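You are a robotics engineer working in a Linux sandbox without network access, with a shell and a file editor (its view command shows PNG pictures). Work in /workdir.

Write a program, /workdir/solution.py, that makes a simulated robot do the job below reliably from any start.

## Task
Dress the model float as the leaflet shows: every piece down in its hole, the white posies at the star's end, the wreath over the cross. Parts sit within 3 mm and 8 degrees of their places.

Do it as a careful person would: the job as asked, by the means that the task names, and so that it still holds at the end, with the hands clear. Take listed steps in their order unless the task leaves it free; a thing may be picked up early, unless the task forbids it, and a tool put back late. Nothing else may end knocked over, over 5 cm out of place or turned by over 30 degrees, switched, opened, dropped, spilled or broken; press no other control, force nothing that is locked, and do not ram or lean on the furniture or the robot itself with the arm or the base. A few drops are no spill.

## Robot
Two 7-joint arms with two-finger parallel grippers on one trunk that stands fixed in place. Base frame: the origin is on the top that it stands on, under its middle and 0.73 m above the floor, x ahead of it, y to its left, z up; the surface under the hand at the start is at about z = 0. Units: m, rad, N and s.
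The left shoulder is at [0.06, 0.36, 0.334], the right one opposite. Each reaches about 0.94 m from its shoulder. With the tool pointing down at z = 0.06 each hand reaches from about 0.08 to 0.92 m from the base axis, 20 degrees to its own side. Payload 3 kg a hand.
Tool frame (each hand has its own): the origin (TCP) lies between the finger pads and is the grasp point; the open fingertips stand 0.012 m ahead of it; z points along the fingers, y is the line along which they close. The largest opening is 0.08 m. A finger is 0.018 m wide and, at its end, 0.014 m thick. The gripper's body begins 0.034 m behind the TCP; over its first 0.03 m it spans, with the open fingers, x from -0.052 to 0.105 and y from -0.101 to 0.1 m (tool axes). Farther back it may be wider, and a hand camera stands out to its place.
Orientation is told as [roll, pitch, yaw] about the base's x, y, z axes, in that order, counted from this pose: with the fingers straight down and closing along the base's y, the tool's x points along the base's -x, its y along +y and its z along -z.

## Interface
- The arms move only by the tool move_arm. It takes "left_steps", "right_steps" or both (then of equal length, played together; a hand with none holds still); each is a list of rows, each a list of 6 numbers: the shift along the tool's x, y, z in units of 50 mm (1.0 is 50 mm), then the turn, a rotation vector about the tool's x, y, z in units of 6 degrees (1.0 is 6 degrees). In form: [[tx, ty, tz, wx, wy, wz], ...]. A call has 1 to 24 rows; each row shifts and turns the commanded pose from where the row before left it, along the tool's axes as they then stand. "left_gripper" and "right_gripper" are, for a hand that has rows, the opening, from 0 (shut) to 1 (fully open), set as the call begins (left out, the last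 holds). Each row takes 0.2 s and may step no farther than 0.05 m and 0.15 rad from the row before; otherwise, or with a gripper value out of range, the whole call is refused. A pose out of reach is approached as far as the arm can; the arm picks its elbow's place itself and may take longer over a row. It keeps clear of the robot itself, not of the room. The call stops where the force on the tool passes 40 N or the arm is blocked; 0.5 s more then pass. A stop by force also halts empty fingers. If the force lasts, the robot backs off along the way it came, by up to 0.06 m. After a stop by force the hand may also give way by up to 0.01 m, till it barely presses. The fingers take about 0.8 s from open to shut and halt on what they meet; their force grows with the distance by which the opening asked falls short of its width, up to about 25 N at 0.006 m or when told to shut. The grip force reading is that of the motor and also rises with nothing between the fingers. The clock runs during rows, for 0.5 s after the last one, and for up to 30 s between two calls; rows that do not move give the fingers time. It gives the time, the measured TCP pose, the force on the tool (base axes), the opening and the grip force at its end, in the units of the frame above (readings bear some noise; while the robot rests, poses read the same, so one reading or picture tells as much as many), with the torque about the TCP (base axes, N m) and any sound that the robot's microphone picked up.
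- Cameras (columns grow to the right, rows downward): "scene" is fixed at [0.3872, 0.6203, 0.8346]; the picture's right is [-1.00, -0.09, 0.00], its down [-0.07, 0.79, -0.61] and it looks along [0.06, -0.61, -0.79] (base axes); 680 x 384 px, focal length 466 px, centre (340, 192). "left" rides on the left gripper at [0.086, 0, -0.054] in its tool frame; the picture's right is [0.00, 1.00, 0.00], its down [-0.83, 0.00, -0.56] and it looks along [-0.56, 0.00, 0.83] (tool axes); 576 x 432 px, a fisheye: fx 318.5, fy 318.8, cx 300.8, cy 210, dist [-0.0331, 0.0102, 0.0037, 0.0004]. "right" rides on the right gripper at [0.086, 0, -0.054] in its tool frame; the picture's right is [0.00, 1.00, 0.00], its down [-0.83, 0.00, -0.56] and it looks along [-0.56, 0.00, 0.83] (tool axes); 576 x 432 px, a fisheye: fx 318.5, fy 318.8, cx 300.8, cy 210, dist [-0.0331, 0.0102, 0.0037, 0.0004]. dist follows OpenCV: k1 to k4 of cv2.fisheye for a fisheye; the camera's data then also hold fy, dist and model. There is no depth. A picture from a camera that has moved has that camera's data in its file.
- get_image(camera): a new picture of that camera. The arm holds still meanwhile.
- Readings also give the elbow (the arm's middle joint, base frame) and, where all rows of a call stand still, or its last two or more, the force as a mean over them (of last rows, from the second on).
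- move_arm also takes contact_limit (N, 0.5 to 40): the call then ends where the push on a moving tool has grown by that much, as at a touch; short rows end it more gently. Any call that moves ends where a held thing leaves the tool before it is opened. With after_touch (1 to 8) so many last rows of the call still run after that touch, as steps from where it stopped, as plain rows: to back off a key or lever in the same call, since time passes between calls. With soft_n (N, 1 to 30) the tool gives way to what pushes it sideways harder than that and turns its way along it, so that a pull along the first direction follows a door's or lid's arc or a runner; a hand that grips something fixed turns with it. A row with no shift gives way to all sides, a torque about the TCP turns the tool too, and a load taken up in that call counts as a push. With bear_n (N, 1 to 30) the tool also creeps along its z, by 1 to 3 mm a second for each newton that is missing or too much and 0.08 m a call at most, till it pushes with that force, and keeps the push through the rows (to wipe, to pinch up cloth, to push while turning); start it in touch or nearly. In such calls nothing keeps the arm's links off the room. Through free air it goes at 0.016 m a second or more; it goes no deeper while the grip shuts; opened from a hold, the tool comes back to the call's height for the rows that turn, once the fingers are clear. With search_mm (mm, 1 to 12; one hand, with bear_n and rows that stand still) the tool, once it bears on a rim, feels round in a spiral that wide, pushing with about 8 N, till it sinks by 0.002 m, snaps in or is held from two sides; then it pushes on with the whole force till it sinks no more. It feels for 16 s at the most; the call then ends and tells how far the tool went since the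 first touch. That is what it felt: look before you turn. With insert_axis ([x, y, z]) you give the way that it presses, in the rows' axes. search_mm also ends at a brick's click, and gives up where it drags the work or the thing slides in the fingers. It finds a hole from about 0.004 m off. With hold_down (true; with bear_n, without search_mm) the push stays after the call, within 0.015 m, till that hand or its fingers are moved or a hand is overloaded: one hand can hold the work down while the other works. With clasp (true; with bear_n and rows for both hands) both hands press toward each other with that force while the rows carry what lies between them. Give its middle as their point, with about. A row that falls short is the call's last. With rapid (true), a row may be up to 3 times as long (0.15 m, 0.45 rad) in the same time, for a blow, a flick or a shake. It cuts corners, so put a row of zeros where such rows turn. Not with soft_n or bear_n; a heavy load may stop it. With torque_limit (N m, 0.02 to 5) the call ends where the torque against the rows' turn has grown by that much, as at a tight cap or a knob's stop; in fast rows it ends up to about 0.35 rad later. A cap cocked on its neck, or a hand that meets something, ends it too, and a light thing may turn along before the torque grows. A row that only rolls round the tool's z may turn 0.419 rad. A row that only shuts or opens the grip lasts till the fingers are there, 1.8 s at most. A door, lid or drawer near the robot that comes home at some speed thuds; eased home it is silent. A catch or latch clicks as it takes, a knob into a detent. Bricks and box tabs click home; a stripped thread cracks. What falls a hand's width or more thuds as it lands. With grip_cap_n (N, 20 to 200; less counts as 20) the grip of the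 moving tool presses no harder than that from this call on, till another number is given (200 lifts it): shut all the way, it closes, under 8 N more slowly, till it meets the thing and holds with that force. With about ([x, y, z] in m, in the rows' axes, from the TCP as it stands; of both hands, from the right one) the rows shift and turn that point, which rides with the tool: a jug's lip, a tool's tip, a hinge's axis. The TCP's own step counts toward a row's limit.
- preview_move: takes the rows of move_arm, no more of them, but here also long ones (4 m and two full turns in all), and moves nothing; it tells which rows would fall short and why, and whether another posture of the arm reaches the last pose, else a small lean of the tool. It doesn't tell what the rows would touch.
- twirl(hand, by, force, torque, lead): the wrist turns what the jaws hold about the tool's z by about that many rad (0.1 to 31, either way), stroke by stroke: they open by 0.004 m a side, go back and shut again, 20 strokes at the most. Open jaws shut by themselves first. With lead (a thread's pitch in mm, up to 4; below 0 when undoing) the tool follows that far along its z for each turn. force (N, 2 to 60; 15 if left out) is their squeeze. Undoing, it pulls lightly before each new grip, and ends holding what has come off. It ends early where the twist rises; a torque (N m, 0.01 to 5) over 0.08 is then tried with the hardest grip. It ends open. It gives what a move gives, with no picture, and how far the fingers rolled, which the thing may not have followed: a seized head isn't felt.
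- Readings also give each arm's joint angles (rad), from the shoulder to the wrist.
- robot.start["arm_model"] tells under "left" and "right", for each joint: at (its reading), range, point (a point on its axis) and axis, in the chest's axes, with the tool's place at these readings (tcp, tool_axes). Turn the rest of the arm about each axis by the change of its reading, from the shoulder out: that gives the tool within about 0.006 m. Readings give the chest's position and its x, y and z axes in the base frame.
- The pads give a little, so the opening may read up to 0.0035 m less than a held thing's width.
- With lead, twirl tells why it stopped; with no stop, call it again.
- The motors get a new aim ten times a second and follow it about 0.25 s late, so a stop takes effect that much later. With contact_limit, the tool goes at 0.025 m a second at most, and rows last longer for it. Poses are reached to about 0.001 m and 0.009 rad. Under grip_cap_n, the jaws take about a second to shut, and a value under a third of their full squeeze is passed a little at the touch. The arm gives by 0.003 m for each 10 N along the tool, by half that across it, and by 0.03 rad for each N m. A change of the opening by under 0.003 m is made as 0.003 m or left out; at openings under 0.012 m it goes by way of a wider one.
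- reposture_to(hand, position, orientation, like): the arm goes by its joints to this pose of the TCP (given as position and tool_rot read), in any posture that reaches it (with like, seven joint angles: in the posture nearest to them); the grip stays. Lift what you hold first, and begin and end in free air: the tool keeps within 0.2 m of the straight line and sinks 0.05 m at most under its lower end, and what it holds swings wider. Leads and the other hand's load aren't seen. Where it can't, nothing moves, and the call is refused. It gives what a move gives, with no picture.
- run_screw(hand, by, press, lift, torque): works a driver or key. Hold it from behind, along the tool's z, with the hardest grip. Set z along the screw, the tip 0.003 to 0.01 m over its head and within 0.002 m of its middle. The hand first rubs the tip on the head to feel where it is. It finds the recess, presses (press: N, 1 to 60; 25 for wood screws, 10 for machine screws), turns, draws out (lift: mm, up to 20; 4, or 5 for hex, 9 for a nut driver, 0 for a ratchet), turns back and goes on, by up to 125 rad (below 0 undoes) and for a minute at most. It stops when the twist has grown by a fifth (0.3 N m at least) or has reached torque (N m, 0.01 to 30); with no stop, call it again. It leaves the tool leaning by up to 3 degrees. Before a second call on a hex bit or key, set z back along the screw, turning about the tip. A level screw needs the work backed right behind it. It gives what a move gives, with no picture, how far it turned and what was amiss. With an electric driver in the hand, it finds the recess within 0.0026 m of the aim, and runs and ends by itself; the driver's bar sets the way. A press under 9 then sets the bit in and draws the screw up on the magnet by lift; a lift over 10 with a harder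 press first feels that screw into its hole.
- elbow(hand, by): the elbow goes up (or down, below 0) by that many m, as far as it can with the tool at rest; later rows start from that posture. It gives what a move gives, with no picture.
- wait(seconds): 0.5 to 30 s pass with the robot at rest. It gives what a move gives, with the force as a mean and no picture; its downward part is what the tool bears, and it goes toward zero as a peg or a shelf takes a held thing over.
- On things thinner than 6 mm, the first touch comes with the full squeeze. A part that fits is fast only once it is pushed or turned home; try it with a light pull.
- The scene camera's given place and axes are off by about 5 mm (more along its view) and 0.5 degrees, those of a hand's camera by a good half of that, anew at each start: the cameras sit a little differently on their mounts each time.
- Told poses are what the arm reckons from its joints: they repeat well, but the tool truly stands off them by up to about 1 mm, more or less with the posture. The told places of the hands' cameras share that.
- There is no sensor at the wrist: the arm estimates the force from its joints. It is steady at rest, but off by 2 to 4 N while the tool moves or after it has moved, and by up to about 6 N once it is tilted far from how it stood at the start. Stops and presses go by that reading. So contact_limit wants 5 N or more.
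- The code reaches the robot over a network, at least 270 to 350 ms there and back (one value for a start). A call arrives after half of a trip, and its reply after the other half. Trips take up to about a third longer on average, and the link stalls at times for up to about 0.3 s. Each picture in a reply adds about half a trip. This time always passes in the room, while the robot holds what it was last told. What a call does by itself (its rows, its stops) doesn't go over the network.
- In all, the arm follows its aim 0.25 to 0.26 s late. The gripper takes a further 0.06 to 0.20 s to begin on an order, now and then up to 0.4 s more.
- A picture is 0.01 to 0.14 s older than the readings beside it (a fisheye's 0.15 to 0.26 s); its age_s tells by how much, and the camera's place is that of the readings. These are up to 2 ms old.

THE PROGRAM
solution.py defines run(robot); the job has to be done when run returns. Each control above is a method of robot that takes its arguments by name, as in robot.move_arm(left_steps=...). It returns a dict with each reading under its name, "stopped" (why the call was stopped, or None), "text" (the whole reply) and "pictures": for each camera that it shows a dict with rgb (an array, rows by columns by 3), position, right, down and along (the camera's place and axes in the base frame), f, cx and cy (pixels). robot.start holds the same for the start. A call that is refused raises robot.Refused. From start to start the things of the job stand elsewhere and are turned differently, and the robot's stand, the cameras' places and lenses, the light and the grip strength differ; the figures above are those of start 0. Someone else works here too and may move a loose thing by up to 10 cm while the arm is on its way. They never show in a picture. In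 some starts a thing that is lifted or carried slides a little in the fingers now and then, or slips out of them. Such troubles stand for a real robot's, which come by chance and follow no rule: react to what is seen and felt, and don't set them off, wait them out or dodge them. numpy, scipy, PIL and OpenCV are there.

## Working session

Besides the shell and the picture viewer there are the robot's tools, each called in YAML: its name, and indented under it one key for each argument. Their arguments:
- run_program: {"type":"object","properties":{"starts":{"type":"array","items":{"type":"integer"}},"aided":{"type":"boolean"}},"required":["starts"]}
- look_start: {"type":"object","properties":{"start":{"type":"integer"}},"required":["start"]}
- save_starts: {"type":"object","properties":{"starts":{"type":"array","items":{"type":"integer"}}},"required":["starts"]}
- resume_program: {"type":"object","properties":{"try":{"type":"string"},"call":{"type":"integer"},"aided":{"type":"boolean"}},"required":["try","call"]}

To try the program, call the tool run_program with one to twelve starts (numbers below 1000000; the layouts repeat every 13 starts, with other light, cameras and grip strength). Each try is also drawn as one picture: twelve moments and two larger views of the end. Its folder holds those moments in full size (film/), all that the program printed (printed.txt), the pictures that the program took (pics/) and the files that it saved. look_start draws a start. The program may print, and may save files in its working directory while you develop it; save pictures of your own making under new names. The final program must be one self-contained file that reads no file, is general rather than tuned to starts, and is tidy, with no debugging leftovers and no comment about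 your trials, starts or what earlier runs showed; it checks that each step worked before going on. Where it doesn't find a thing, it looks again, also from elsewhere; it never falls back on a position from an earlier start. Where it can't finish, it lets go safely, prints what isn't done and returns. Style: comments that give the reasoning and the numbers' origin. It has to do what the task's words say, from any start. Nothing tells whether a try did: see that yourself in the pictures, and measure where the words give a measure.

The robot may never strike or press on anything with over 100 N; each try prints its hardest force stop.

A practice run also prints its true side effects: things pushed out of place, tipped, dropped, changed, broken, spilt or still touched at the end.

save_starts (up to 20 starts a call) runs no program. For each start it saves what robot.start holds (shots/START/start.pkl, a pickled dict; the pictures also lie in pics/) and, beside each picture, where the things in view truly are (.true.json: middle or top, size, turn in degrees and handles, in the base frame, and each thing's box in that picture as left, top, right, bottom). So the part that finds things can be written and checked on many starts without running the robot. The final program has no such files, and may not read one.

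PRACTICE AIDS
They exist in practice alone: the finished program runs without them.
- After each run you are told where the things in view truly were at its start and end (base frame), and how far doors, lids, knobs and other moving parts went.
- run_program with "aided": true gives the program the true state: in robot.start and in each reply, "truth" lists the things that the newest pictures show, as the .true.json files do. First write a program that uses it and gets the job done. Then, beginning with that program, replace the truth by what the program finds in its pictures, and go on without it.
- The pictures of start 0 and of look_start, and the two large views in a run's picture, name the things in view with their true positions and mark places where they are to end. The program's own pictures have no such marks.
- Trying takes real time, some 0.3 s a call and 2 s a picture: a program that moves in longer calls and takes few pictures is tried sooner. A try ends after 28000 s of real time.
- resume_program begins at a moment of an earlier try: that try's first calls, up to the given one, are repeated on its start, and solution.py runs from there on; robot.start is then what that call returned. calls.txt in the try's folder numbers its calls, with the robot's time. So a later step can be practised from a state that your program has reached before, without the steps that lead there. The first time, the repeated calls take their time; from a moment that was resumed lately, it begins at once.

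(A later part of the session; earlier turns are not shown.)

View /workdir/pics/a.png

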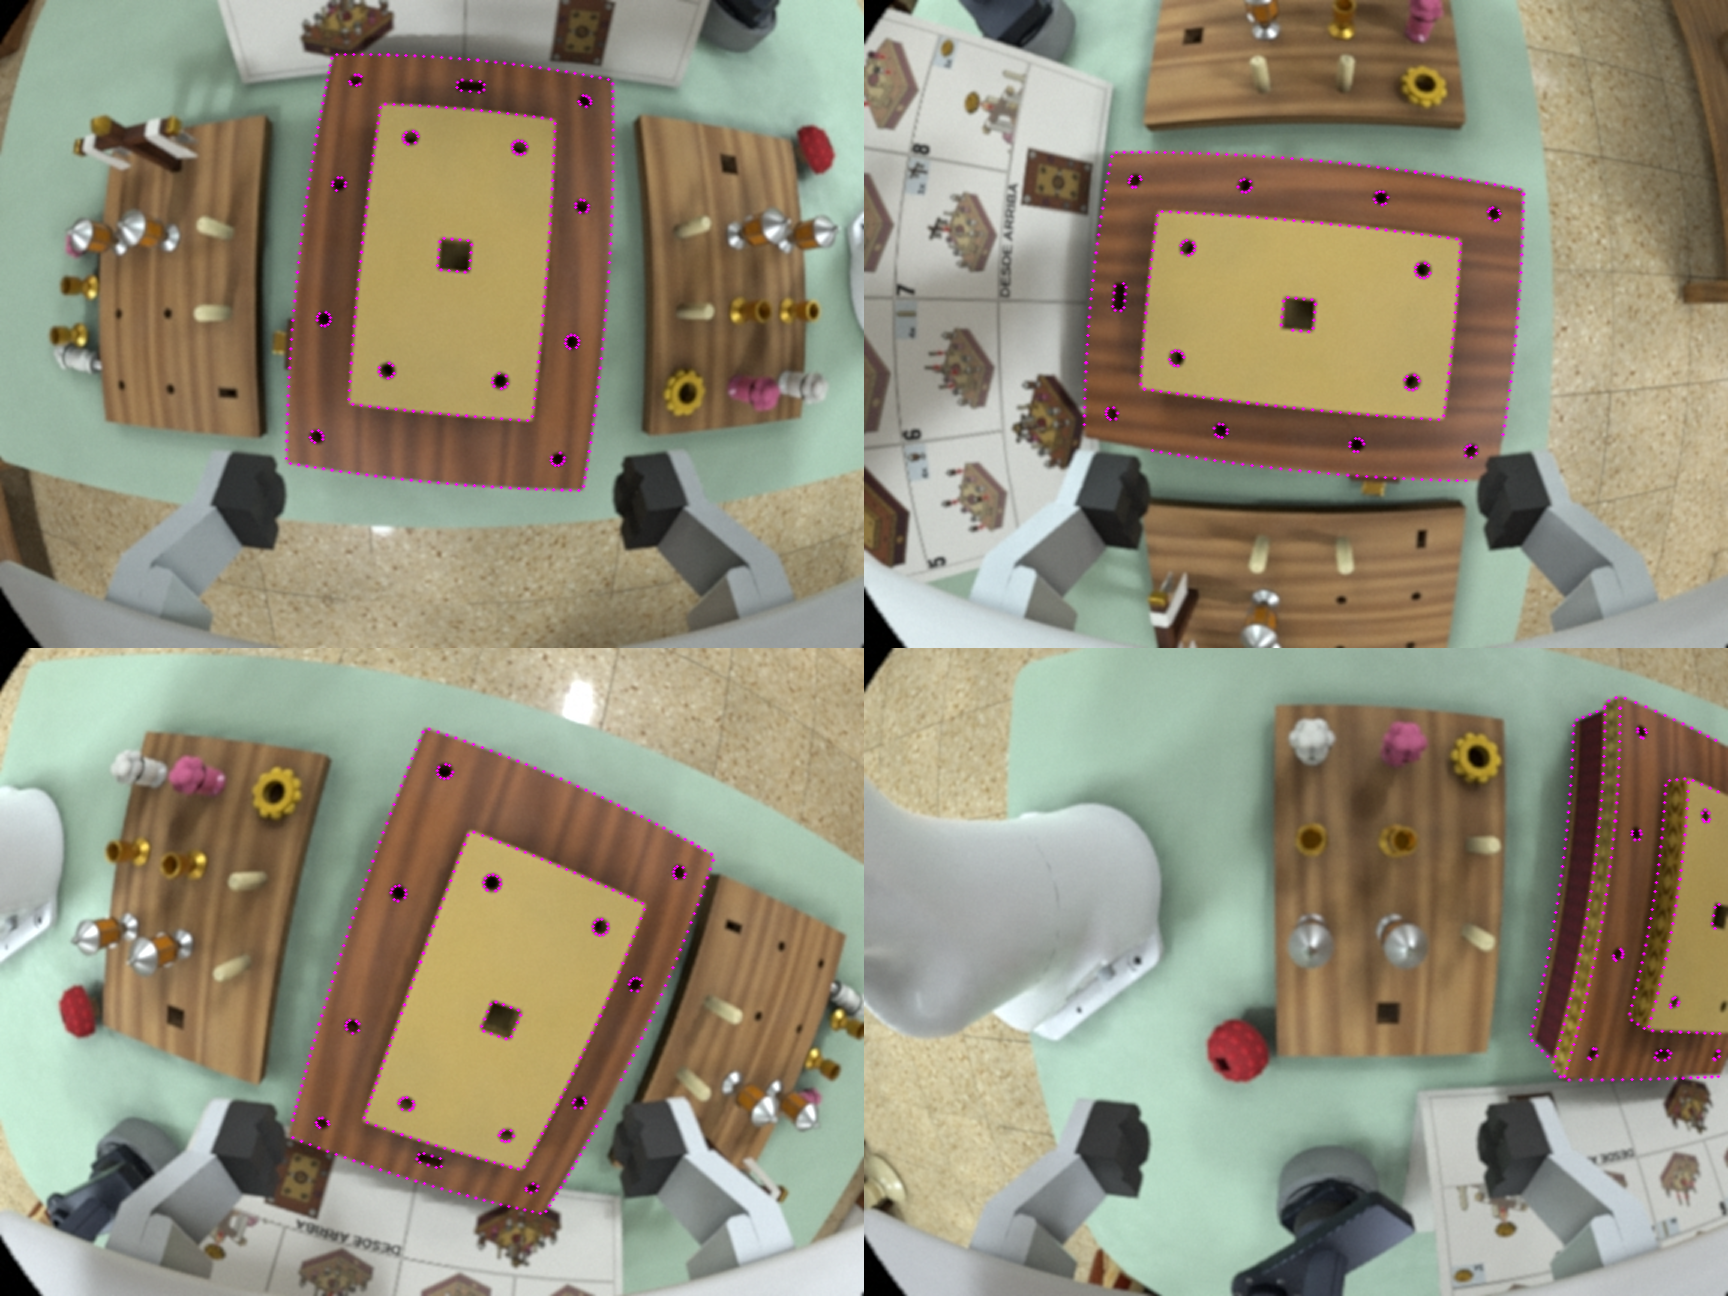

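```bash
cd /workdir && ls && wc -l src/* dev/*.py && cat build.sh
```

```text
build.sh
dev
lib.py
pics
runs
shots
show_truth.py
solution.py
src
start0
   84 src/10_geometry.py
  161 src/20_models.py
  210 src/30_seeing.py
   34 dev/ba.py
   34 dev/base.py
   26 dev/geo.py
   27 dev/kin0.py
   12 dev/mont.py
   16 dev/prof.py
   11 dev/t1.py
   27 dev/util.py
  642 total
#!/bin/bash
cd /workdir; cat src/[0-9]*.py > lib.py
if [ "$1" = final ]; then cp lib.py solution.py; elif [ -n "$1" ]; then cat lib.py dev/hook.py > solution.py; [ -f "$1" ] && cat "$1" >> solution.py; fi; true
```

```bash
cd /workdir && cat src/10_geometry.py src/20_models.py
```

```text
"""Dress the model float in the order of its leaflet.

The hand cameras find the float, the two boards and every piece by fitting
solid models of them to the pictures. Each piece is taken with a grip that
clears its neighbours, passed to the other hand if it lay on its side, measured
in the fingers, pushed into its hole and looked at again.

Lengths are metres, except in the models, which are written in millimetres.
A pose is a 4 x 4 matrix.
"""
import itertools

import cv2
import numpy as np
from scipy.spatial import ConvexHull
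from scipy.spatial.transform import Rotation

MM = 0.001
DEG = np.pi / 180
UP = np.array([0.0, 0.0, 1.0])
FINGERS_DOWN = np.diag([-1.0, 1.0, -1.0])  # the tool's axes at roll = pitch = yaw = 0


# ---------------------------------------------------------------- poses

def rot(vector):
    return Rotation.from_rotvec(vector).as_matrix()


def turn_of(matrix):
    return Rotation.from_matrix(matrix).as_rotvec()


def unit(v):
    return v / (np.linalg.norm(v, axis=-1, keepdims=True) + 1e-12)


def pose(place=(0, 0, 0), axes=np.eye(3)):
    """One pose, or a stack of them if places or axes come as stacks."""
    place, axes = np.asarray(place, float), np.asarray(axes, float)
    out = np.zeros(np.broadcast_shapes(place.shape[:-1], axes.shape[:-2]) + (4, 4))
    out[..., :3, :3], out[..., :3, 3], out[..., 3, 3] = axes, place, 1
    return out


def flat_pose(x, y, z, yaw):
    return pose((x, y, z), rot(UP * yaw))


def inv(T):
    axes = np.swapaxes(T[..., :3, :3], -1, -2)
    return pose(-(axes @ T[..., :3, 3:])[..., 0], axes)


def carry(T, points):
    """The points, given in the frame T, in the frame that T is given in."""
    return points @ np.swapaxes(T[..., :3, :3], -1, -2) + T[..., None, :3, 3]


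def spot(T, point):
    return T[..., :3, :3] @ np.asarray(point, float) + T[..., :3, 3]


def shifted(T, by):
    return pose(by) @ T


def raised(T, by):
    return shifted(T, UP * by)


def angle(a, b):
    return np.arccos(np.clip(np.sum(unit(a) * unit(b), axis=-1), -1, 1))


def swing(a, b):
    """The shortest rotation that brings direction a onto direction b."""
    return rot(unit(np.cross(a, b) + 1e-9) * angle(a, b)[..., None])


def between(A, B, share):
    turn = rot(turn_of(B[:3, :3] @ A[:3, :3].T) * share)
    return pose(A[:3, 3] + share * (B[:3, 3] - A[:3, 3]), turn @ A[:3, :3])


# ---------------------------------------------------------------- solid models

MATERIALS = ("table", "floor", "board", "deck", "tier", "band", "skirt", "paper", "robot", "hole",
             "gold", "silver", "amber", "pink", "white", "leaf", "wax", "red", "yellow", "walnut")
MATERIAL = {name: i for i, name in enumerate(MATERIALS)}


def box(material, x, y, z):
    """x and y are ranges or half widths, z is a range."""
    x, y = [(-v, v) if np.isscalar(v) else v for v in (x, y)]
    return material, np.array(list(itertools.product(x, y, z)), float)


def lathe(material, profile, at=(0, 0), sides=16):
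    """A convex turned body from its (height, radius) outline."""
    a = np.arange(sides) * 2 * np.pi / sides
    grow = 2 / (1 + np.cos(np.pi / sides))  # the polygon straddles the true circle
    return material, np.array([(at[0] + grow * r * c, at[1] + grow * r * s, z)
                               for z, r in profile for c, s in zip(np.cos(a), np.sin(a))])


def ring_of_balls(material, count, ring, z, radius):
    profile = [(z + radius * np.sin(a), radius * np.cos(a)) for a in np.array([-72, -25, 25, 72]) * DEG]
    return [lathe(material, profile, (ring * np.cos(a), ring * np.sin(a)), 8)
            for a in np.arange(count) * 2 * np.pi / count]


def round_hole(x, y, z, radius):
    """A hole is drawn as a dark skin on the face that it is in."""
    return lathe("hole", [(z - 0.02, radius), (z + 0.02, radius)], (x, y), 12)


def square_hole(x, y, z, half_x, half_y):
    return box("hole", (x - half_x, x + half_x), (y - half_y, y + half_y), (z - 0.02, z + 0.02))


class Model:
    """A thing made of convex solids, with what seeing it and keeping clear of it need."""

    def __init__(self, solids, spacing=4):
        planes, starts, edges, facets = [], [], [], []
        for index, (_, corners) in enumerate(solids):
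            hull = ConvexHull(corners * MM)
            starts.append(sum(len(p) for p in planes))
            planes.append(np.unique(hull.equations.round(7), axis=0))
            for face, (triangle, others) in enumerate(zip(hull.simplices, hull.neighbors)):
                normal = hull.equations[face, :3]
                facets.append((*hull.points[triangle], normal, [index] * 3))
                for k, other in enumerate(others):
                    if face < other and normal @ hull.equations[other, :3] < 0.99999:
                        edges.append((*hull.points[np.delete(triangle, k)], normal, hull.equations[other, :3]))
        self.planes, self.starts, self.edges = np.vstack(planes), np.array(starts), np.array(edges)
        self.materials = np.array([MATERIAL[name] for name, _ in solids])
        self.corners = np.vstack([corners for _, corners in solids]) * MM
        self.centre = (self.corners.min(0) + self.corners.max(0)) / 2
        self.radius = np.linalg.norm(self.corners - self.centre, axis=1).max()
        self.sample_surface(np.array(facets, float))
        self.sample_edges(spacing * MM)

    def sample_surface(self, facets, count=1200):
        """Points spread evenly over the outer skin, for comparing colours."""
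        random = np.random.default_rng(0)
        area = np.linalg.norm(np.cross(facets[:, 1] - facets[:, 0], facets[:, 2] - facets[:, 0]), axis=1) / 2
        chosen = facets[random.choice(len(facets), count, p=area / area.sum())]
        points = np.einsum("ni,nij->nj", random.dirichlet(np.ones(3), count), chosen[:, :3])
        outer = self.distance(points + chosen[:, 3] * 0.1 * MM) > 0
        self.skin, self.normals = points[outer], chosen[outer, 3]
        self.skin_materials = self.materials[chosen[outer, 4, 0].astype(int)]
        self.area = area.sum() * outer.mean()

    def sample_edges(self, spacing):
        """Points along the edges, for clearances; of those in one cell the outermost stays."""
        points = np.vstack([np.linspace(a, b, int(np.linalg.norm(b - a) / spacing) + 2) for a, b in self.edges[:, :2]])
        points = points[np.argsort(-np.linalg.norm(points - self.centre, axis=1))]
        points = points[self.distance(points) > -0.3 * MM]
        self.cloud = points[np.unique(np.floor(points / spacing), axis=0, return_index=True)[1]]

    def distance(self, points):
        """At most the distance from the model; below zero inside it."""
        outside = points @ self.planes[:, :3].T + self.planes[:, 3]
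        return np.maximum.reduceat(outside, self.starts, axis=-1).min(-1)

    def cast(self, T, origin, rays):
        """How far each ray goes till it meets the model at pose T, and the material there."""
        origin, rays = spot(inv(T), origin), rays @ T[:3, :3]
        depth, material = np.full(len(rays), np.inf), np.full(len(rays), -1)
        to_centre = self.centre - origin
        near = np.flatnonzero((rays @ to_centre) ** 2 > to_centre @ to_centre - self.radius ** 2)
        height = (self.planes[:, :3] @ origin + self.planes[:, 3]).astype(np.float32)
        for part in np.array_split(near, 1 + len(near) * len(height) // 400000):
            slope = (rays[part] @ self.planes[:, :3].T + 1e-12).astype(np.float32)
            meet = -height / slope
            enter = np.maximum.reduceat(np.where(slope < 0, meet, -np.inf), self.starts, axis=1)
            leave = np.minimum.reduceat(np.where(slope > 0, meet, np.inf), self.starts, axis=1)
            enter[(enter > leave) | (enter < 0)] = np.inf
            depth[part], material[part] = enter.min(1), self.materials[enter.argmin(1)]
        return depth, np.where(np.isfinite(depth), material, -1)


def four(x, y):
    return [(sx * x, sy * y) for sy in (-1, 1) for sx in (-1, 1)]


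# All sizes are the kit's own, measured from hand camera pictures of its parts.
# The float's frame lies on the table under its middle; the star's end, which
# has the knocker's slot, is at -y.
DECK, TIER, BOARD_TOP = 80, 108, 20
LANTERN_HOLES, POSY_HOLES, STICK_HOLES, SLOT = four(83, 127), four(83, 46), four(34, 72), (0, -127)
FLOAT = Model(
    [box("skirt", 102, 147, (0, 58)), box("band", 105, 150, (58, DECK - 0.3)), box("deck", 105, 150, (DECK - 0.3, DECK)),
     box("band", 56, 95, (DECK, TIER - 0.3)), box("tier", 56, 95, (TIER - 0.3, TIER)),
     square_hole(0, 0, TIER, 9.5, 9.5), square_hole(*SLOT, DECK, 9.5, 4.5)]
    + [round_hole(x, y, DECK, 4.8) for x, y in LANTERN_HOLES + POSY_HOLES]
    + [round_hole(x, y, TIER, 4.8) for x, y in STICK_HOLES], spacing=6)
BOARD = Model([box("board", 85, 125, (0, BOARD_TOP))], spacing=6)
BOARD_HOLES = [(x, y) for x in (-62, 0, 62) for y in (-102, -34, 34, 102)]
# The leaflet leans back on a stand; its frame lies under the middle of its lower edge.
LEAFLET = Model([("paper", np.array([(x, y, z) for x in (-215, 215) for y, z in
                                     ((0, 0), (141, 265), (144, 263), (4, 0))], float))], spacing=8)

# A piece's frame has z along its axis and its origin where it rests on the
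# face that it is stuck into; its pin is below that.
PIN = [(-12, 2.5), (-10, 4), (0, 4)]


def posy(colour):
    return Model([lathe("silver", PIN), lathe(colour, [(0, 11), (3, 11), (8, 6)]),
                  lathe(colour, [(8, 6), (14, 11), (26, 11), (30, 8.5)]), lathe(colour, [(30, 8.5), (35, 11.5)]),
                  lathe("leaf", [(35, 12), (37, 12)]), lathe(colour, [(37, 11.5), (40, 13.6), (45, 13.8), (48.5, 10)]),
                  lathe(colour, [(48.5, 8), (51, 9.5), (55, 9), (58.5, 4)])])


MODELS = {
    "mound": Model([box("red", 8.8, 8.8, (-12, 0)),
                    lathe("red", [(0, 23), (8, 23), (16, 19.5), (22, 13), (24, 10)]), square_hole(0, 0, 24, 6.8, 6.8)]),
    "knocker": Model([box("gold", 8.8, 3.8, (-12, 0)), box("walnut", 21, 9, (0, 5)),
                      ("gold", np.array([(s * x, y, z) for s in (-1, 1) for y in (-6, 6)
                                         for x, z in ((18, 5), (18, 14), (14, 17.5), (7, 20))], float)),
                      ("gold", np.array([(s * x, y, z) for s in (-1, 1) for y in (-6, 6)
                                         for x, z in ((7, 20), (6.5, 25), (3, 29))], float))]),
    "candlestick": Model([lathe("gold", PIN), lathe("gold", [(0, 11.6), (3, 11.6), (8, 4.5)]),
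                          lathe("gold", [(8, 4.5), (12, 6.7), (18, 4)]),
                          lathe("gold", [(18, 4), (24, 9), (40, 9)]), round_hole(0, 0, 40, 6.8)]),
    "white posy": posy("white"),
    "pink posy": posy("pink"),
    "lantern": Model([lathe("silver", PIN), lathe("silver", [(0, 11.6), (3, 11.6), (8, 4.5)]),
                      lathe("silver", [(8, 4.5), (20, 4.5)]), lathe("silver", [(20, 4.5), (25, 12), (28, 12)]),
                      lathe("amber", [(28, 11.3), (56, 11.3)]), lathe("silver", [(56, 13.2), (58, 13.2), (71, 2.5)]),
                      lathe("silver", [(71, 2), (74, 3.2), (79, 0.6)], sides=8)]),
    "taper": Model([lathe("wax", [(-13, 4.3), (-11, 6), (45, 6), (47, 4)])]),
    "cross": Model([box("walnut", 6, 6, (-14, 112)), box("walnut", 49, 6, (80, 92)),
                    ("gold", np.array([(x * h, y * h, z) for x, y in four(1, 1)
                                       for z, h in ((112, 7), (118, 7), (126, 2))], float))]
                   + [box("gold", (s * 49, s * 54), 7, (79, 93)) for s in (-1, 1)]
                   + [box("white", (s * 28, s * 40), 7, (80, 93)) for s in (-1, 1)]
                   + [box("white", (s * 28, s * 40), (t * 6, t * 7), (36, 80)) for s, t in four(1, 1)]),
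    "wreath": Model([lathe("yellow", [(0, 16), (14, 16)]), lathe("yellow", [(3, 16), (5, 19), (9, 19), (11, 16)]),
                     round_hole(0, 0, 14, 11.5)]),
}
```

```bash
cd /workdir && cat src/30_seeing.py dev/util.py dev/t1.py dev/kin0.py dev/base.py
```

```text
# ---------------------------------------------------------------- cameras

def gripper_solids(opening):
    """The hand in its tool frame (mm): the robot's data sheet, and side views of one hand by the other."""
    half = opening / MM / 2
    fingers = [box("robot", x, (s * (half + inner), s * (half + outer)), z) for s in (-1, 1)
               for x, inner, outer, z in ((9, 0, 14, (-8, 12)), (10, 4, 22, (-20, -8)), (10.5, 8, 27, (-34, -20)))]
    return fingers + [
        box("robot", 20, 102, (-55, -34)), box("robot", 32, 103, (-108, -55)),  # palm and housing
        box("robot", (-53, -20), 19, (-92, -52)),                                # the box on its back
        box("robot", (76, 112), 15, (-85, -46)), box("robot", (30, 80), 7, (-102, -64)),  # camera and stalk
        box("robot", 70, 70, (-150, -108)), box("robot", 50, 50, (-250, -150))]  # wrist


class View:
    """One picture with its fisheye camera."""

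    def __init__(self, picture, mount, tool=None, opening=None):
        self.rgb = np.asarray(picture["rgb"])
        axes = np.array([picture["right"], picture["down"], picture["along"]]).T
        self.told = pose(picture["position"], rot(turn_of(axes)))
        self.focal = np.array([picture["f"], picture["fy"]])
        self.middle = np.array([picture["cx"], picture["cy"]])
        self.dist = np.asarray(picture["dist"])
        self.mount, self.tool, self.opening = mount, tool, opening
        self.smooth = cv2.GaussianBlur(self.rgb.astype(np.float32), (0, 0), 0.6)

    @property
    def camera(self):
        """The told pose, set right by what is known of the mount's error."""
        return self.told @ self.mount

    @property
    def eye(self):
        return self.camera[:3, 3]

    def bend(self, theta):
        t2, k = theta * theta, self.dist
        return 1 + t2 * (k[0] + t2 * (k[1] + t2 * (k[2] + t2 * k[3])))

    def project(self, points):
        camera = self.camera
        q = (points - camera[:3, 3]) @ camera[:3, :3]
        r = np.hypot(q[..., 0], q[..., 1]) + 1e-12
        theta = np.minimum(np.arctan2(r, q[..., 2]), 1.4)
        return q[..., :2] * (theta * self.bend(theta) / r)[..., None] * self.focal + self.middle

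    def slopes(self, points):
        """Pixels per metre of a point's movement along each base axis: n x 2 x 3."""
        moved = self.project(points[:, None] + np.eye(3) * 1e-5)
        return np.swapaxes(moved - self.project(points)[:, None], 1, 2) / 1e-5

    def rays(self, pixels):
        m = (pixels - self.middle) / self.focal
        theta = reach = np.hypot(m[..., 0], m[..., 1]) + 1e-12
        for _ in range(4):
            theta = reach / self.bend(theta)
        local = np.concatenate([m * (np.sin(theta) / reach)[..., None], np.cos(theta)[..., None]], -1)
        return local @ self.camera[:3, :3].T

    def inside(self, pixels, border=3):
        return ((pixels > border) & (pixels < np.array(self.rgb.shape[1::-1]) - 1 - border)).all(-1)

    def behind_hand(self, rays, margin):
        """How far the rays go till they meet this camera's own fingers or palm, grown by the margin."""
        origin, rays = spot(inv(self.tool), self.eye), (rays @ self.tool[:3, :3]).astype(np.float32) + 1e-9
        depth = np.full(len(rays), np.inf)
        for _, corners in gripper_solids(self.opening)[:8]:
            a = (corners.min(0) * MM - margin - origin).astype(np.float32) / rays
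            b = (corners.max(0) * MM + margin - origin).astype(np.float32) / rays
            enter, leave = np.minimum(a, b).max(1), np.maximum(a, b).min(1)
            depth = np.where((enter < leave) & (enter > 0), np.minimum(depth, enter), depth)
        return depth


# ---------------------------------------------------------------- fitting outlines

class Thing:
    def __init__(self, kind, model, T):
        self.kind, self.model, self.T = kind, model, T

    @property
    def centre(self):
        return spot(self.T, self.model.centre)


def outline(view, model, T, others, step):
    """Points (model frame) where the picture must show an edge, and the edge's normal in the picture."""
    eye = view.eye
    a, b, n1, n2 = np.swapaxes(model.edges, 0, 1)
    to_eye = spot(inv(T), eye) - a
    front1, front2 = (n1 * to_eye).sum(1) > 0, (n2 * to_eye).sum(1) > 0
    drawn = (front1 != front2) | (front1 & ((n1 * n2).sum(1) < 0.75))
    a, b = a[drawn], b[drawn]
    length = np.linalg.norm(view.project(carry(T, a)) - view.project(carry(T, b)), axis=1)
    count = np.where(length > 0.7, np.ceil(np.minimum(length, 600) / step), 0).astype(int)
    edge = np.repeat(np.arange(len(a)), count)
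    share = (np.arange(len(edge)) - np.repeat(np.cumsum(count) - count, count) + 0.5) / count[edge]
    points = a[edge] + (b - a)[edge] * share[:, None]
    pixels = view.project(carry(T, points))
    along = unit(view.project(carry(T, points + unit(b - a)[edge] * 1e-4)) - pixels)
    keep = view.inside(pixels, 5)
    points, pixels, normals = points[keep], pixels[keep], along[keep, ::-1] * (1, -1)
    # An edge shows where the two sides of it differ and nothing lies in front of it.
    reach = np.linalg.norm(carry(T, points) - eye, axis=1)
    rays = view.rays(np.vstack([pixels - 0.6 * normals, pixels + 0.6 * normals]))
    depth, material = (v.reshape(2, -1) for v in model.cast(T, eye, rays))
    far = np.minimum(depth, 9)
    keep = (material[0] != material[1]) | (np.abs(far[0] - far[1]) > 5 * MM)
    keep &= np.abs(far.min(0) - reach) < 1.5 * MM + 0.012 * reach
    normals = normals * np.where(far[0] <= far[1], 1, -1)[:, None]
    points, pixels, normals, reach = points[keep], pixels[keep], normals[keep], reach[keep]
    rays = view.rays(np.vstack([pixels - 2 * normals, pixels + 2 * normals]))
    cover = view.behind_hand(rays, 1.2 * MM)
    for other in others:
        cover = np.minimum(cover, other.model.cast(other.T, eye, rays)[0] + 3 * MM)
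    keep = cover.reshape(2, -1).min(0) > reach
    cell = np.unique(np.floor(pixels[keep] / (0.6 * step)), axis=0, return_index=True)[1]
    return points[keep][cell], normals[keep][cell]


def find_edges(view, pixels, normals, spread):
    """The offset along each normal to the likeliest colour step, and how clear that step is (0 to 1)."""
    offsets = np.arange(-2 * spread - 2.5, 2 * spread + 2.6, 0.5)
    along = normals[:, ::-1] * (1, -1)
    line = pixels[:, None] + normals[:, None] * offsets[:, None]
    colour = sum(cv2.remap(view.smooth, (line + side * along[:, None]).astype(np.float32), None, cv2.INTER_CUBIC,
                           borderMode=cv2.BORDER_REPLICATE) for side in (-1, 0, 1)) / 3
    step = np.linalg.norm(colour[:, 2:] - colour[:, :-2], axis=2)
    before, here, after = step[:, :-2], step[:, 1:-1], step[:, 2:]
    # A step of 10 grey levels a pixel stands well over the grain; stronger ones aren't better.
    clear = here ** 2 / (here ** 2 + 10.0 ** 2)
    merit = clear * here ** 0.3 * np.exp(-0.5 * (offsets[2:-2] / spread) ** 2) * ((here >= before) & (here > after))
    at = np.arange(len(pixels)), merit.argmax(1)
    peak = 0.25 * (after - before)[at] / np.maximum((2 * here - before - after)[at], 1e-6)
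    return offsets[2:-2][at[1]] + np.clip(peak, -0.25, 0.25), clear[at] * (merit[at] > 0)


def edge_equations(view, points, normals, spread):
    """For outline points in the base frame: pixel misses, their weights, and their slopes with a shift."""
    miss, clear = find_edges(view, view.project(points), normals, spread)
    slope = np.einsum("ni,nij->nj", normals, view.slopes(points))
    # Errors along one outline go together, so a view counts as some 40 points of half a pixel.
    return miss, clear * min(1.0, 40 / len(points)) / 0.5 ** 2, slope


def solve_robustly(rows, miss, weight, prior, offset, spread):
    """The step that best removes the misses, with far-off ones discounted, and its covariance."""
    step = np.zeros(len(prior))
    for scale in (2.0, 1.0, 0.6, 0.6):
        w = weight / (1 + ((miss - rows @ step) / (scale * spread)) ** 2) ** 2
        information = rows.T @ (rows * w[:, None]) + np.diag(prior ** -2.0)
        step = np.linalg.solve(information, rows.T @ (w * miss) - offset / prior ** 2)
    return step, np.linalg.inv(information)


class Fit:
    """The pose at which a model's outline best matches the views.

    The model may leave T by about `slack`: three shifts and three turns in `frame`.
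    `support` is the share of the outline that lies on an edge in the pictures.
    """

    def __init__(self, model, T, views, slack, frame=None, others=(), spreads=(4, 2, 1.2, 1)):
        frame = pose(spot(T, model.centre)) if frame is None else frame
        slack, moved = np.asarray(slack, float), np.zeros(6)
        self.T, self.support, self.count, self.covariance = T, 0.0, 0, np.diag(slack ** 2)
        step = 3 if model.radius < 0.1 else 7
        for spread in spreads:
            parts = []
            for view in views:
                points, normals = outline(view, model, self.T, others, step)
                if len(points) >= 8:
                    points = carry(self.T, points)
                    miss, weight, slope = edge_equations(view, points, normals, spread)
                    lever = np.cross(points - spot(frame, moved[:3]), slope)
                    parts.append((np.hstack([slope @ frame[:3, :3], lever @ frame[:3, :3]]), miss, weight,
                                  weight / weight.max(initial=1e-9)))
            if not parts:
                self.support, self.count = 0.0, 0
                return
            rows, miss, weight, clear = (np.concatenate(part) for part in zip(*parts))
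            change, self.covariance = solve_robustly(rows, miss, weight, slack, moved, spread)
            moved = moved + change
            self.T = frame @ pose(moved[:3], rot(moved[3:])) @ inv(frame) @ T
            self.support = float(np.mean(clear * np.exp(-0.5 * (miss - rows @ change) ** 2)))
            self.count, self.moved = len(miss), moved


def calibrate(thing, views, mount, others=()):
    """Find a camera's mount error (changed in place) together with the pose of a thing on the table."""
    prior = np.array([4 * MM] * 3 + [0.5 * DEG] * 3 + [0.1, 0.1, 0.3])
    for spread in (6, 4, 3, 2, 1.5, 1, 1):
        parts = []
        for view in views:
            points, normals = outline(view, thing.model, thing.T, others, 5)
            if len(points) >= 30:
                points, axes = carry(thing.T, points), view.camera[:3, :3]
                miss, weight, slope = edge_equations(view, points, normals, spread)
                yaw = np.cross(points - thing.T[:3, 3], slope)[:, 2:]
                parts.append((np.hstack([-slope @ axes, -np.cross(points - view.eye, slope) @ axes, slope[:, :2], yaw]),
                              miss, weight * 4))
        rows, miss, weight = (np.concatenate(part) for part in zip(*parts))
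        offset = np.r_[mount[:3, 3], turn_of(mount[:3, :3]), 0, 0, 0]
        change, covariance = solve_robustly(rows, miss, weight, prior, offset, spread)
        mount[:] = mount @ pose(change[:3], rot(change[3:6]))
        thing.T = pose(thing.T[:3, 3] + (*change[6:8], 0), rot(UP * change[8]) @ thing.T[:3, :3])
    return np.sqrt(np.diag(covariance))

from lib import *
import pickle,glob,time,json
np.set_printoptions(precision=2,suppress=True,linewidth=200)
def load(f): return pickle.load(open(f,'rb'))
def toolpose(r,h): return pose(r[h+'_position'],Rotation.from_euler('xyz',r[h+'_tool_rot']).as_matrix()@FINGERS_DOWN)
def mkview(f,h,mount):
    p=load(f); v=View(p,mount,toolpose(p['reading'],h),p['reading'][h+'_width']); v.name=f.split('/')[-1][:-4]; v.p=p; return v
def draw(view,things,S=3,crop=None,others=True):
    im=cv2.resize(view.rgb[:,:,::-1],None,fx=S,fy=S,interpolation=cv2.INTER_CUBIC)
    for t in things:
        P,N=outline(view,t.model,t.T,[o for o in things if o is not t] if others else [],3 if t.model.radius<.1 else 6)
        for u in view.project(carry(t.T,P)): cv2.circle(im,tuple(int(x) for x in ((u+.5)*S-.5)*16),16,(255,0,0) if t.model.radius<.1 else (255,0,255),-1,cv2.LINE_AA,4)
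    if crop is not None:
        c,w,h=crop; u=((view.project(np.array(c))+.5)*S).astype(int); im=cv2.copyMakeBorder(im,h,h,w,w,0); u=np.clip(u,0,np.array(im.shape[1::-1])-[2*w,2*h]); im=im[u[1]+h//2:u[1]+h//2+h,u[0]+w//2:u[0]+w//2+w]
    return im
def sheet(ims,cols,out='pics/a.png'):
    H=max(i.shape[0] for i in ims);W=max(i.shape[1] for i in ims)
    o=np.zeros((H*((len(ims)+cols-1)//cols),W*cols,3),np.uint8)
    for k,i in enumerate(ims): o[H*(k//cols):H*(k//cols)+i.shape[0],W*(k%cols):W*(k%cols)+i.shape[1]]=i
    cv2.imwrite(out,o)
SURV={int(d.split('start')[1]):d for d in sorted(glob.glob('runs/007_*')+glob.glob('runs/008_*'))}
def truth(s):
    T={}
    for c in ('scene','left','right'):
        for t in json.load(open(f'shots/{s}/pics/000_{c}.true.json'))['things']: T[(t['name'],tuple(t['centre']))]=t
    return list(T.values())
def yaw(T): return np.degrees(np.arctan2(T[1,0],T[0,0]))
from dev.util import *
for s,d in SURV.items():
    F=truth(s)[0]; out=[]
    for h in ('right','left'):
        m=np.eye(4); V=[mkview(f,h,m) for f in sorted(glob.glob(f'{d}/{h[0]}?.pkl'))]
        f=Thing('float',FLOAT,flat_pose(*F['centre'][:2],0,F['yaw']*DEG)); t=time.time()
        sd=calibrate(f,V,m); mt=inv(V[0].tool)@V[0].camera
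        r=[Fit(FLOAT,f.T,[v],[.003,.003,.003,.001,.001,.02],spreads=(1.5,1)) for v in V]
        print(s,h,'%.1fs'%(time.time()-t),m[:3,3]*1e3,turn_of(m[:3,:3])/DEG,'true mount',mt[:3,3]*1e3,'float',f.T[:2,3]*1e3-np.array(F['centre'][:2])*1e3,round(yaw(f.T)-F['yaw'],2),'perview sd',np.std([x.moved[:3]*1e3 for x in r if x.count>120],0),np.mean([x.support for x in r if x.count>120]).round(2))
print(sd*1e3)
sheet([draw(v,[f],1.5) for v in V[1:5]],2)
class Kin:
    def __init__(s,start,h):
        m=start['arm_model'][h]; C=np.array(start['chest axes']).T; c=np.array(start['chest position'])
        s.at=np.array(m['at']); s.rng=np.array(m['range']); s.pt=np.array(m['point'])@C.T+c; a=np.array(m['axis'])@C.T; s.ax=a/np.linalg.norm(a,axis=1)[:,None]
        s.p=C@m['tcp']+c; s.R=Rot.from_matrix(C@np.array(m['tool_axes']).T).as_matrix()
        s.K=np.array([np.cross(np.eye(3),x) for x in s.ax]); s.rest=np.array([0,0,0,2.1,0,1.1,-0.785])
    def fk(s,q):
        d=q-s.at; R=np.broadcast_to(np.eye(3),(len(q),3,3)); t=np.zeros((len(q),3)); P=[];A=[]
        for i in range(7):
            P.append(R@s.pt[i]+t); A.append(R@s.ax[i])
            E=np.eye(3)+np.sin(d[:,i])[:,None,None]*s.K[i]+(1-np.cos(d[:,i]))[:,None,None]*(s.K[i]@s.K[i])
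            R=R@E; t=P[-1]-R@s.pt[i]
        return R@s.p+t,R@s.R,np.stack(P,1),np.stack(A,1)
    def ik(s,p,R,n=60):
        q=np.tile(s.rest,(6,1)); q[:,6]=[-2.8,-.8,1.2]*2; q[3:,2]=0.6
        w=np.array([.3,.3,.6,.2,.6,.3,.05])
        for it in range(n):
            a,B,P,A=s.fk(q); e=np.c_[p-a,Rot.from_matrix(R@B.transpose(0,2,1)).as_rotvec()*.3]
            J=np.concatenate([np.cross(A,a[:,None]-P),A*.3],2).transpose(0,2,1)
            z=(s.rest-q)*w*(0.3 if it<n-10 else 0)
            dq=z+(J.transpose(0,2,1)@np.linalg.solve(J@J.transpose(0,2,1)+1e-3*np.eye(6),(e-(J@z[...,None])[...,0])[...,None]))[...,0]
            q=np.clip(q+dq/np.maximum(1,np.abs(dq).max(1)/.4)[:,None],s.rng[:,0]+.1,s.rng[:,1]-.1)
        c=np.linalg.norm(e,axis=1)*1e3+(((q-s.rest)**2)*w).sum(1); i=c.argmin(); return q[i],np.linalg.norm(e[i])
def viewpose(tgt,yaw,pitch,dist):
    al=np.array([np.sin(pitch)*np.cos(yaw),np.sin(pitch)*np.sin(yaw),-np.cos(pitch)])
    up=np.array([np.cos(yaw),np.sin(yaw),0.])*np.cos(pitch)+np.array([0,0,np.sin(pitch)])
    return look(tgt,al,dist,up)
import numpy as np, time, pickle, json
from scipy.spatial.transform import Rotation as Rot
R0=np.diag([-1.,1,-1])
def rpy2R(r): return Rot.from_euler('xyz',r).as_matrix()@R0
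def R2rpy(R): return Rot.from_matrix(R@R0).as_euler('xyz')
def Rz(a): return Rot.from_euler('z',a).as_matrix()
CAM_P=np.array([0.086,0,-0.054]); CAM_R=np.array([[0,1,0],[-.8265,0,-.5628],[-.5628,0,.8265]]).T
class B:
    def __init__(s,robot): s.r=robot; s.last=robot.start; s.n=0
    def pose(s,h): return np.array(s.last[h+'_position']),rpy2R(s.last[h+'_tool_rot'])
    def rows(s,h,p,R,step=0.04,turn=0.13,frm=None):
        p0,Ra=frm or s.pose(h); rv=Rot.from_matrix(Ra.T@R).as_rotvec()
        n=int(max(1,np.ceil(np.linalg.norm(p-p0)/step),np.ceil(np.linalg.norm(rv)/turn)))
        out=[];Rc=Ra
        for i in range(n):
            out.append([*(Rc.T@(p-p0)/n/0.05),*(np.degrees(rv/n)/6)]); Rc=Rc@Rot.from_rotvec(rv/n).as_matrix()
        return [[float(x) for x in r] for r in out]
    def go(s,h,p,R,grip=None,step=0.04,**kw):
        rows=s.rows(h,np.array(p,float),R,step)
        for i in range(0,len(rows),24):
            a={h+'_steps':rows[i:i+24],**kw}
            if grip is not None: a[h+'_gripper']=grip
            t=time.time(); s.last=s.r.move_arm(**a)
            pp,RR=s.pose(h)
            print(h,'t',s.last['t'],'real %.1f'%(time.time()-t),'err',((pp-p)*1000).round(1),np.degrees(Rot.from_matrix(RR@R.T).as_rotvec()).round(2),s.last['stopped'],list(s.last.get('pictures',{})),s.last[h+'_joint angles'],s.last[h+'_force'],s.last[h+'_width'])
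            if s.last['stopped']: break
        return s.last
    def pic(s,c,name):
        t=time.time(); r=s.r.get_image(camera=c); print('pic real %.1f'%(time.time()-t))
        p=r['pictures'][c]; pickle.dump({**p,'reading':{k:v for k,v in s.last.items() if k!='pictures'},'truth':r.get('truth')},open(name+'.pkl','wb')); return r
def look(target,along,dist,up=(0,0,1)):
    a=np.array(along,float);a/=np.linalg.norm(a); d=np.array(up,float); d=d-a*(d@a); d/=np.linalg.norm(d)
    Rc=np.array([np.cross(d,a),d,a]).T
    R=Rot.from_matrix(Rc@CAM_R.T).as_matrix(); return np.array(target)-a*dist-R@CAM_P,R
```

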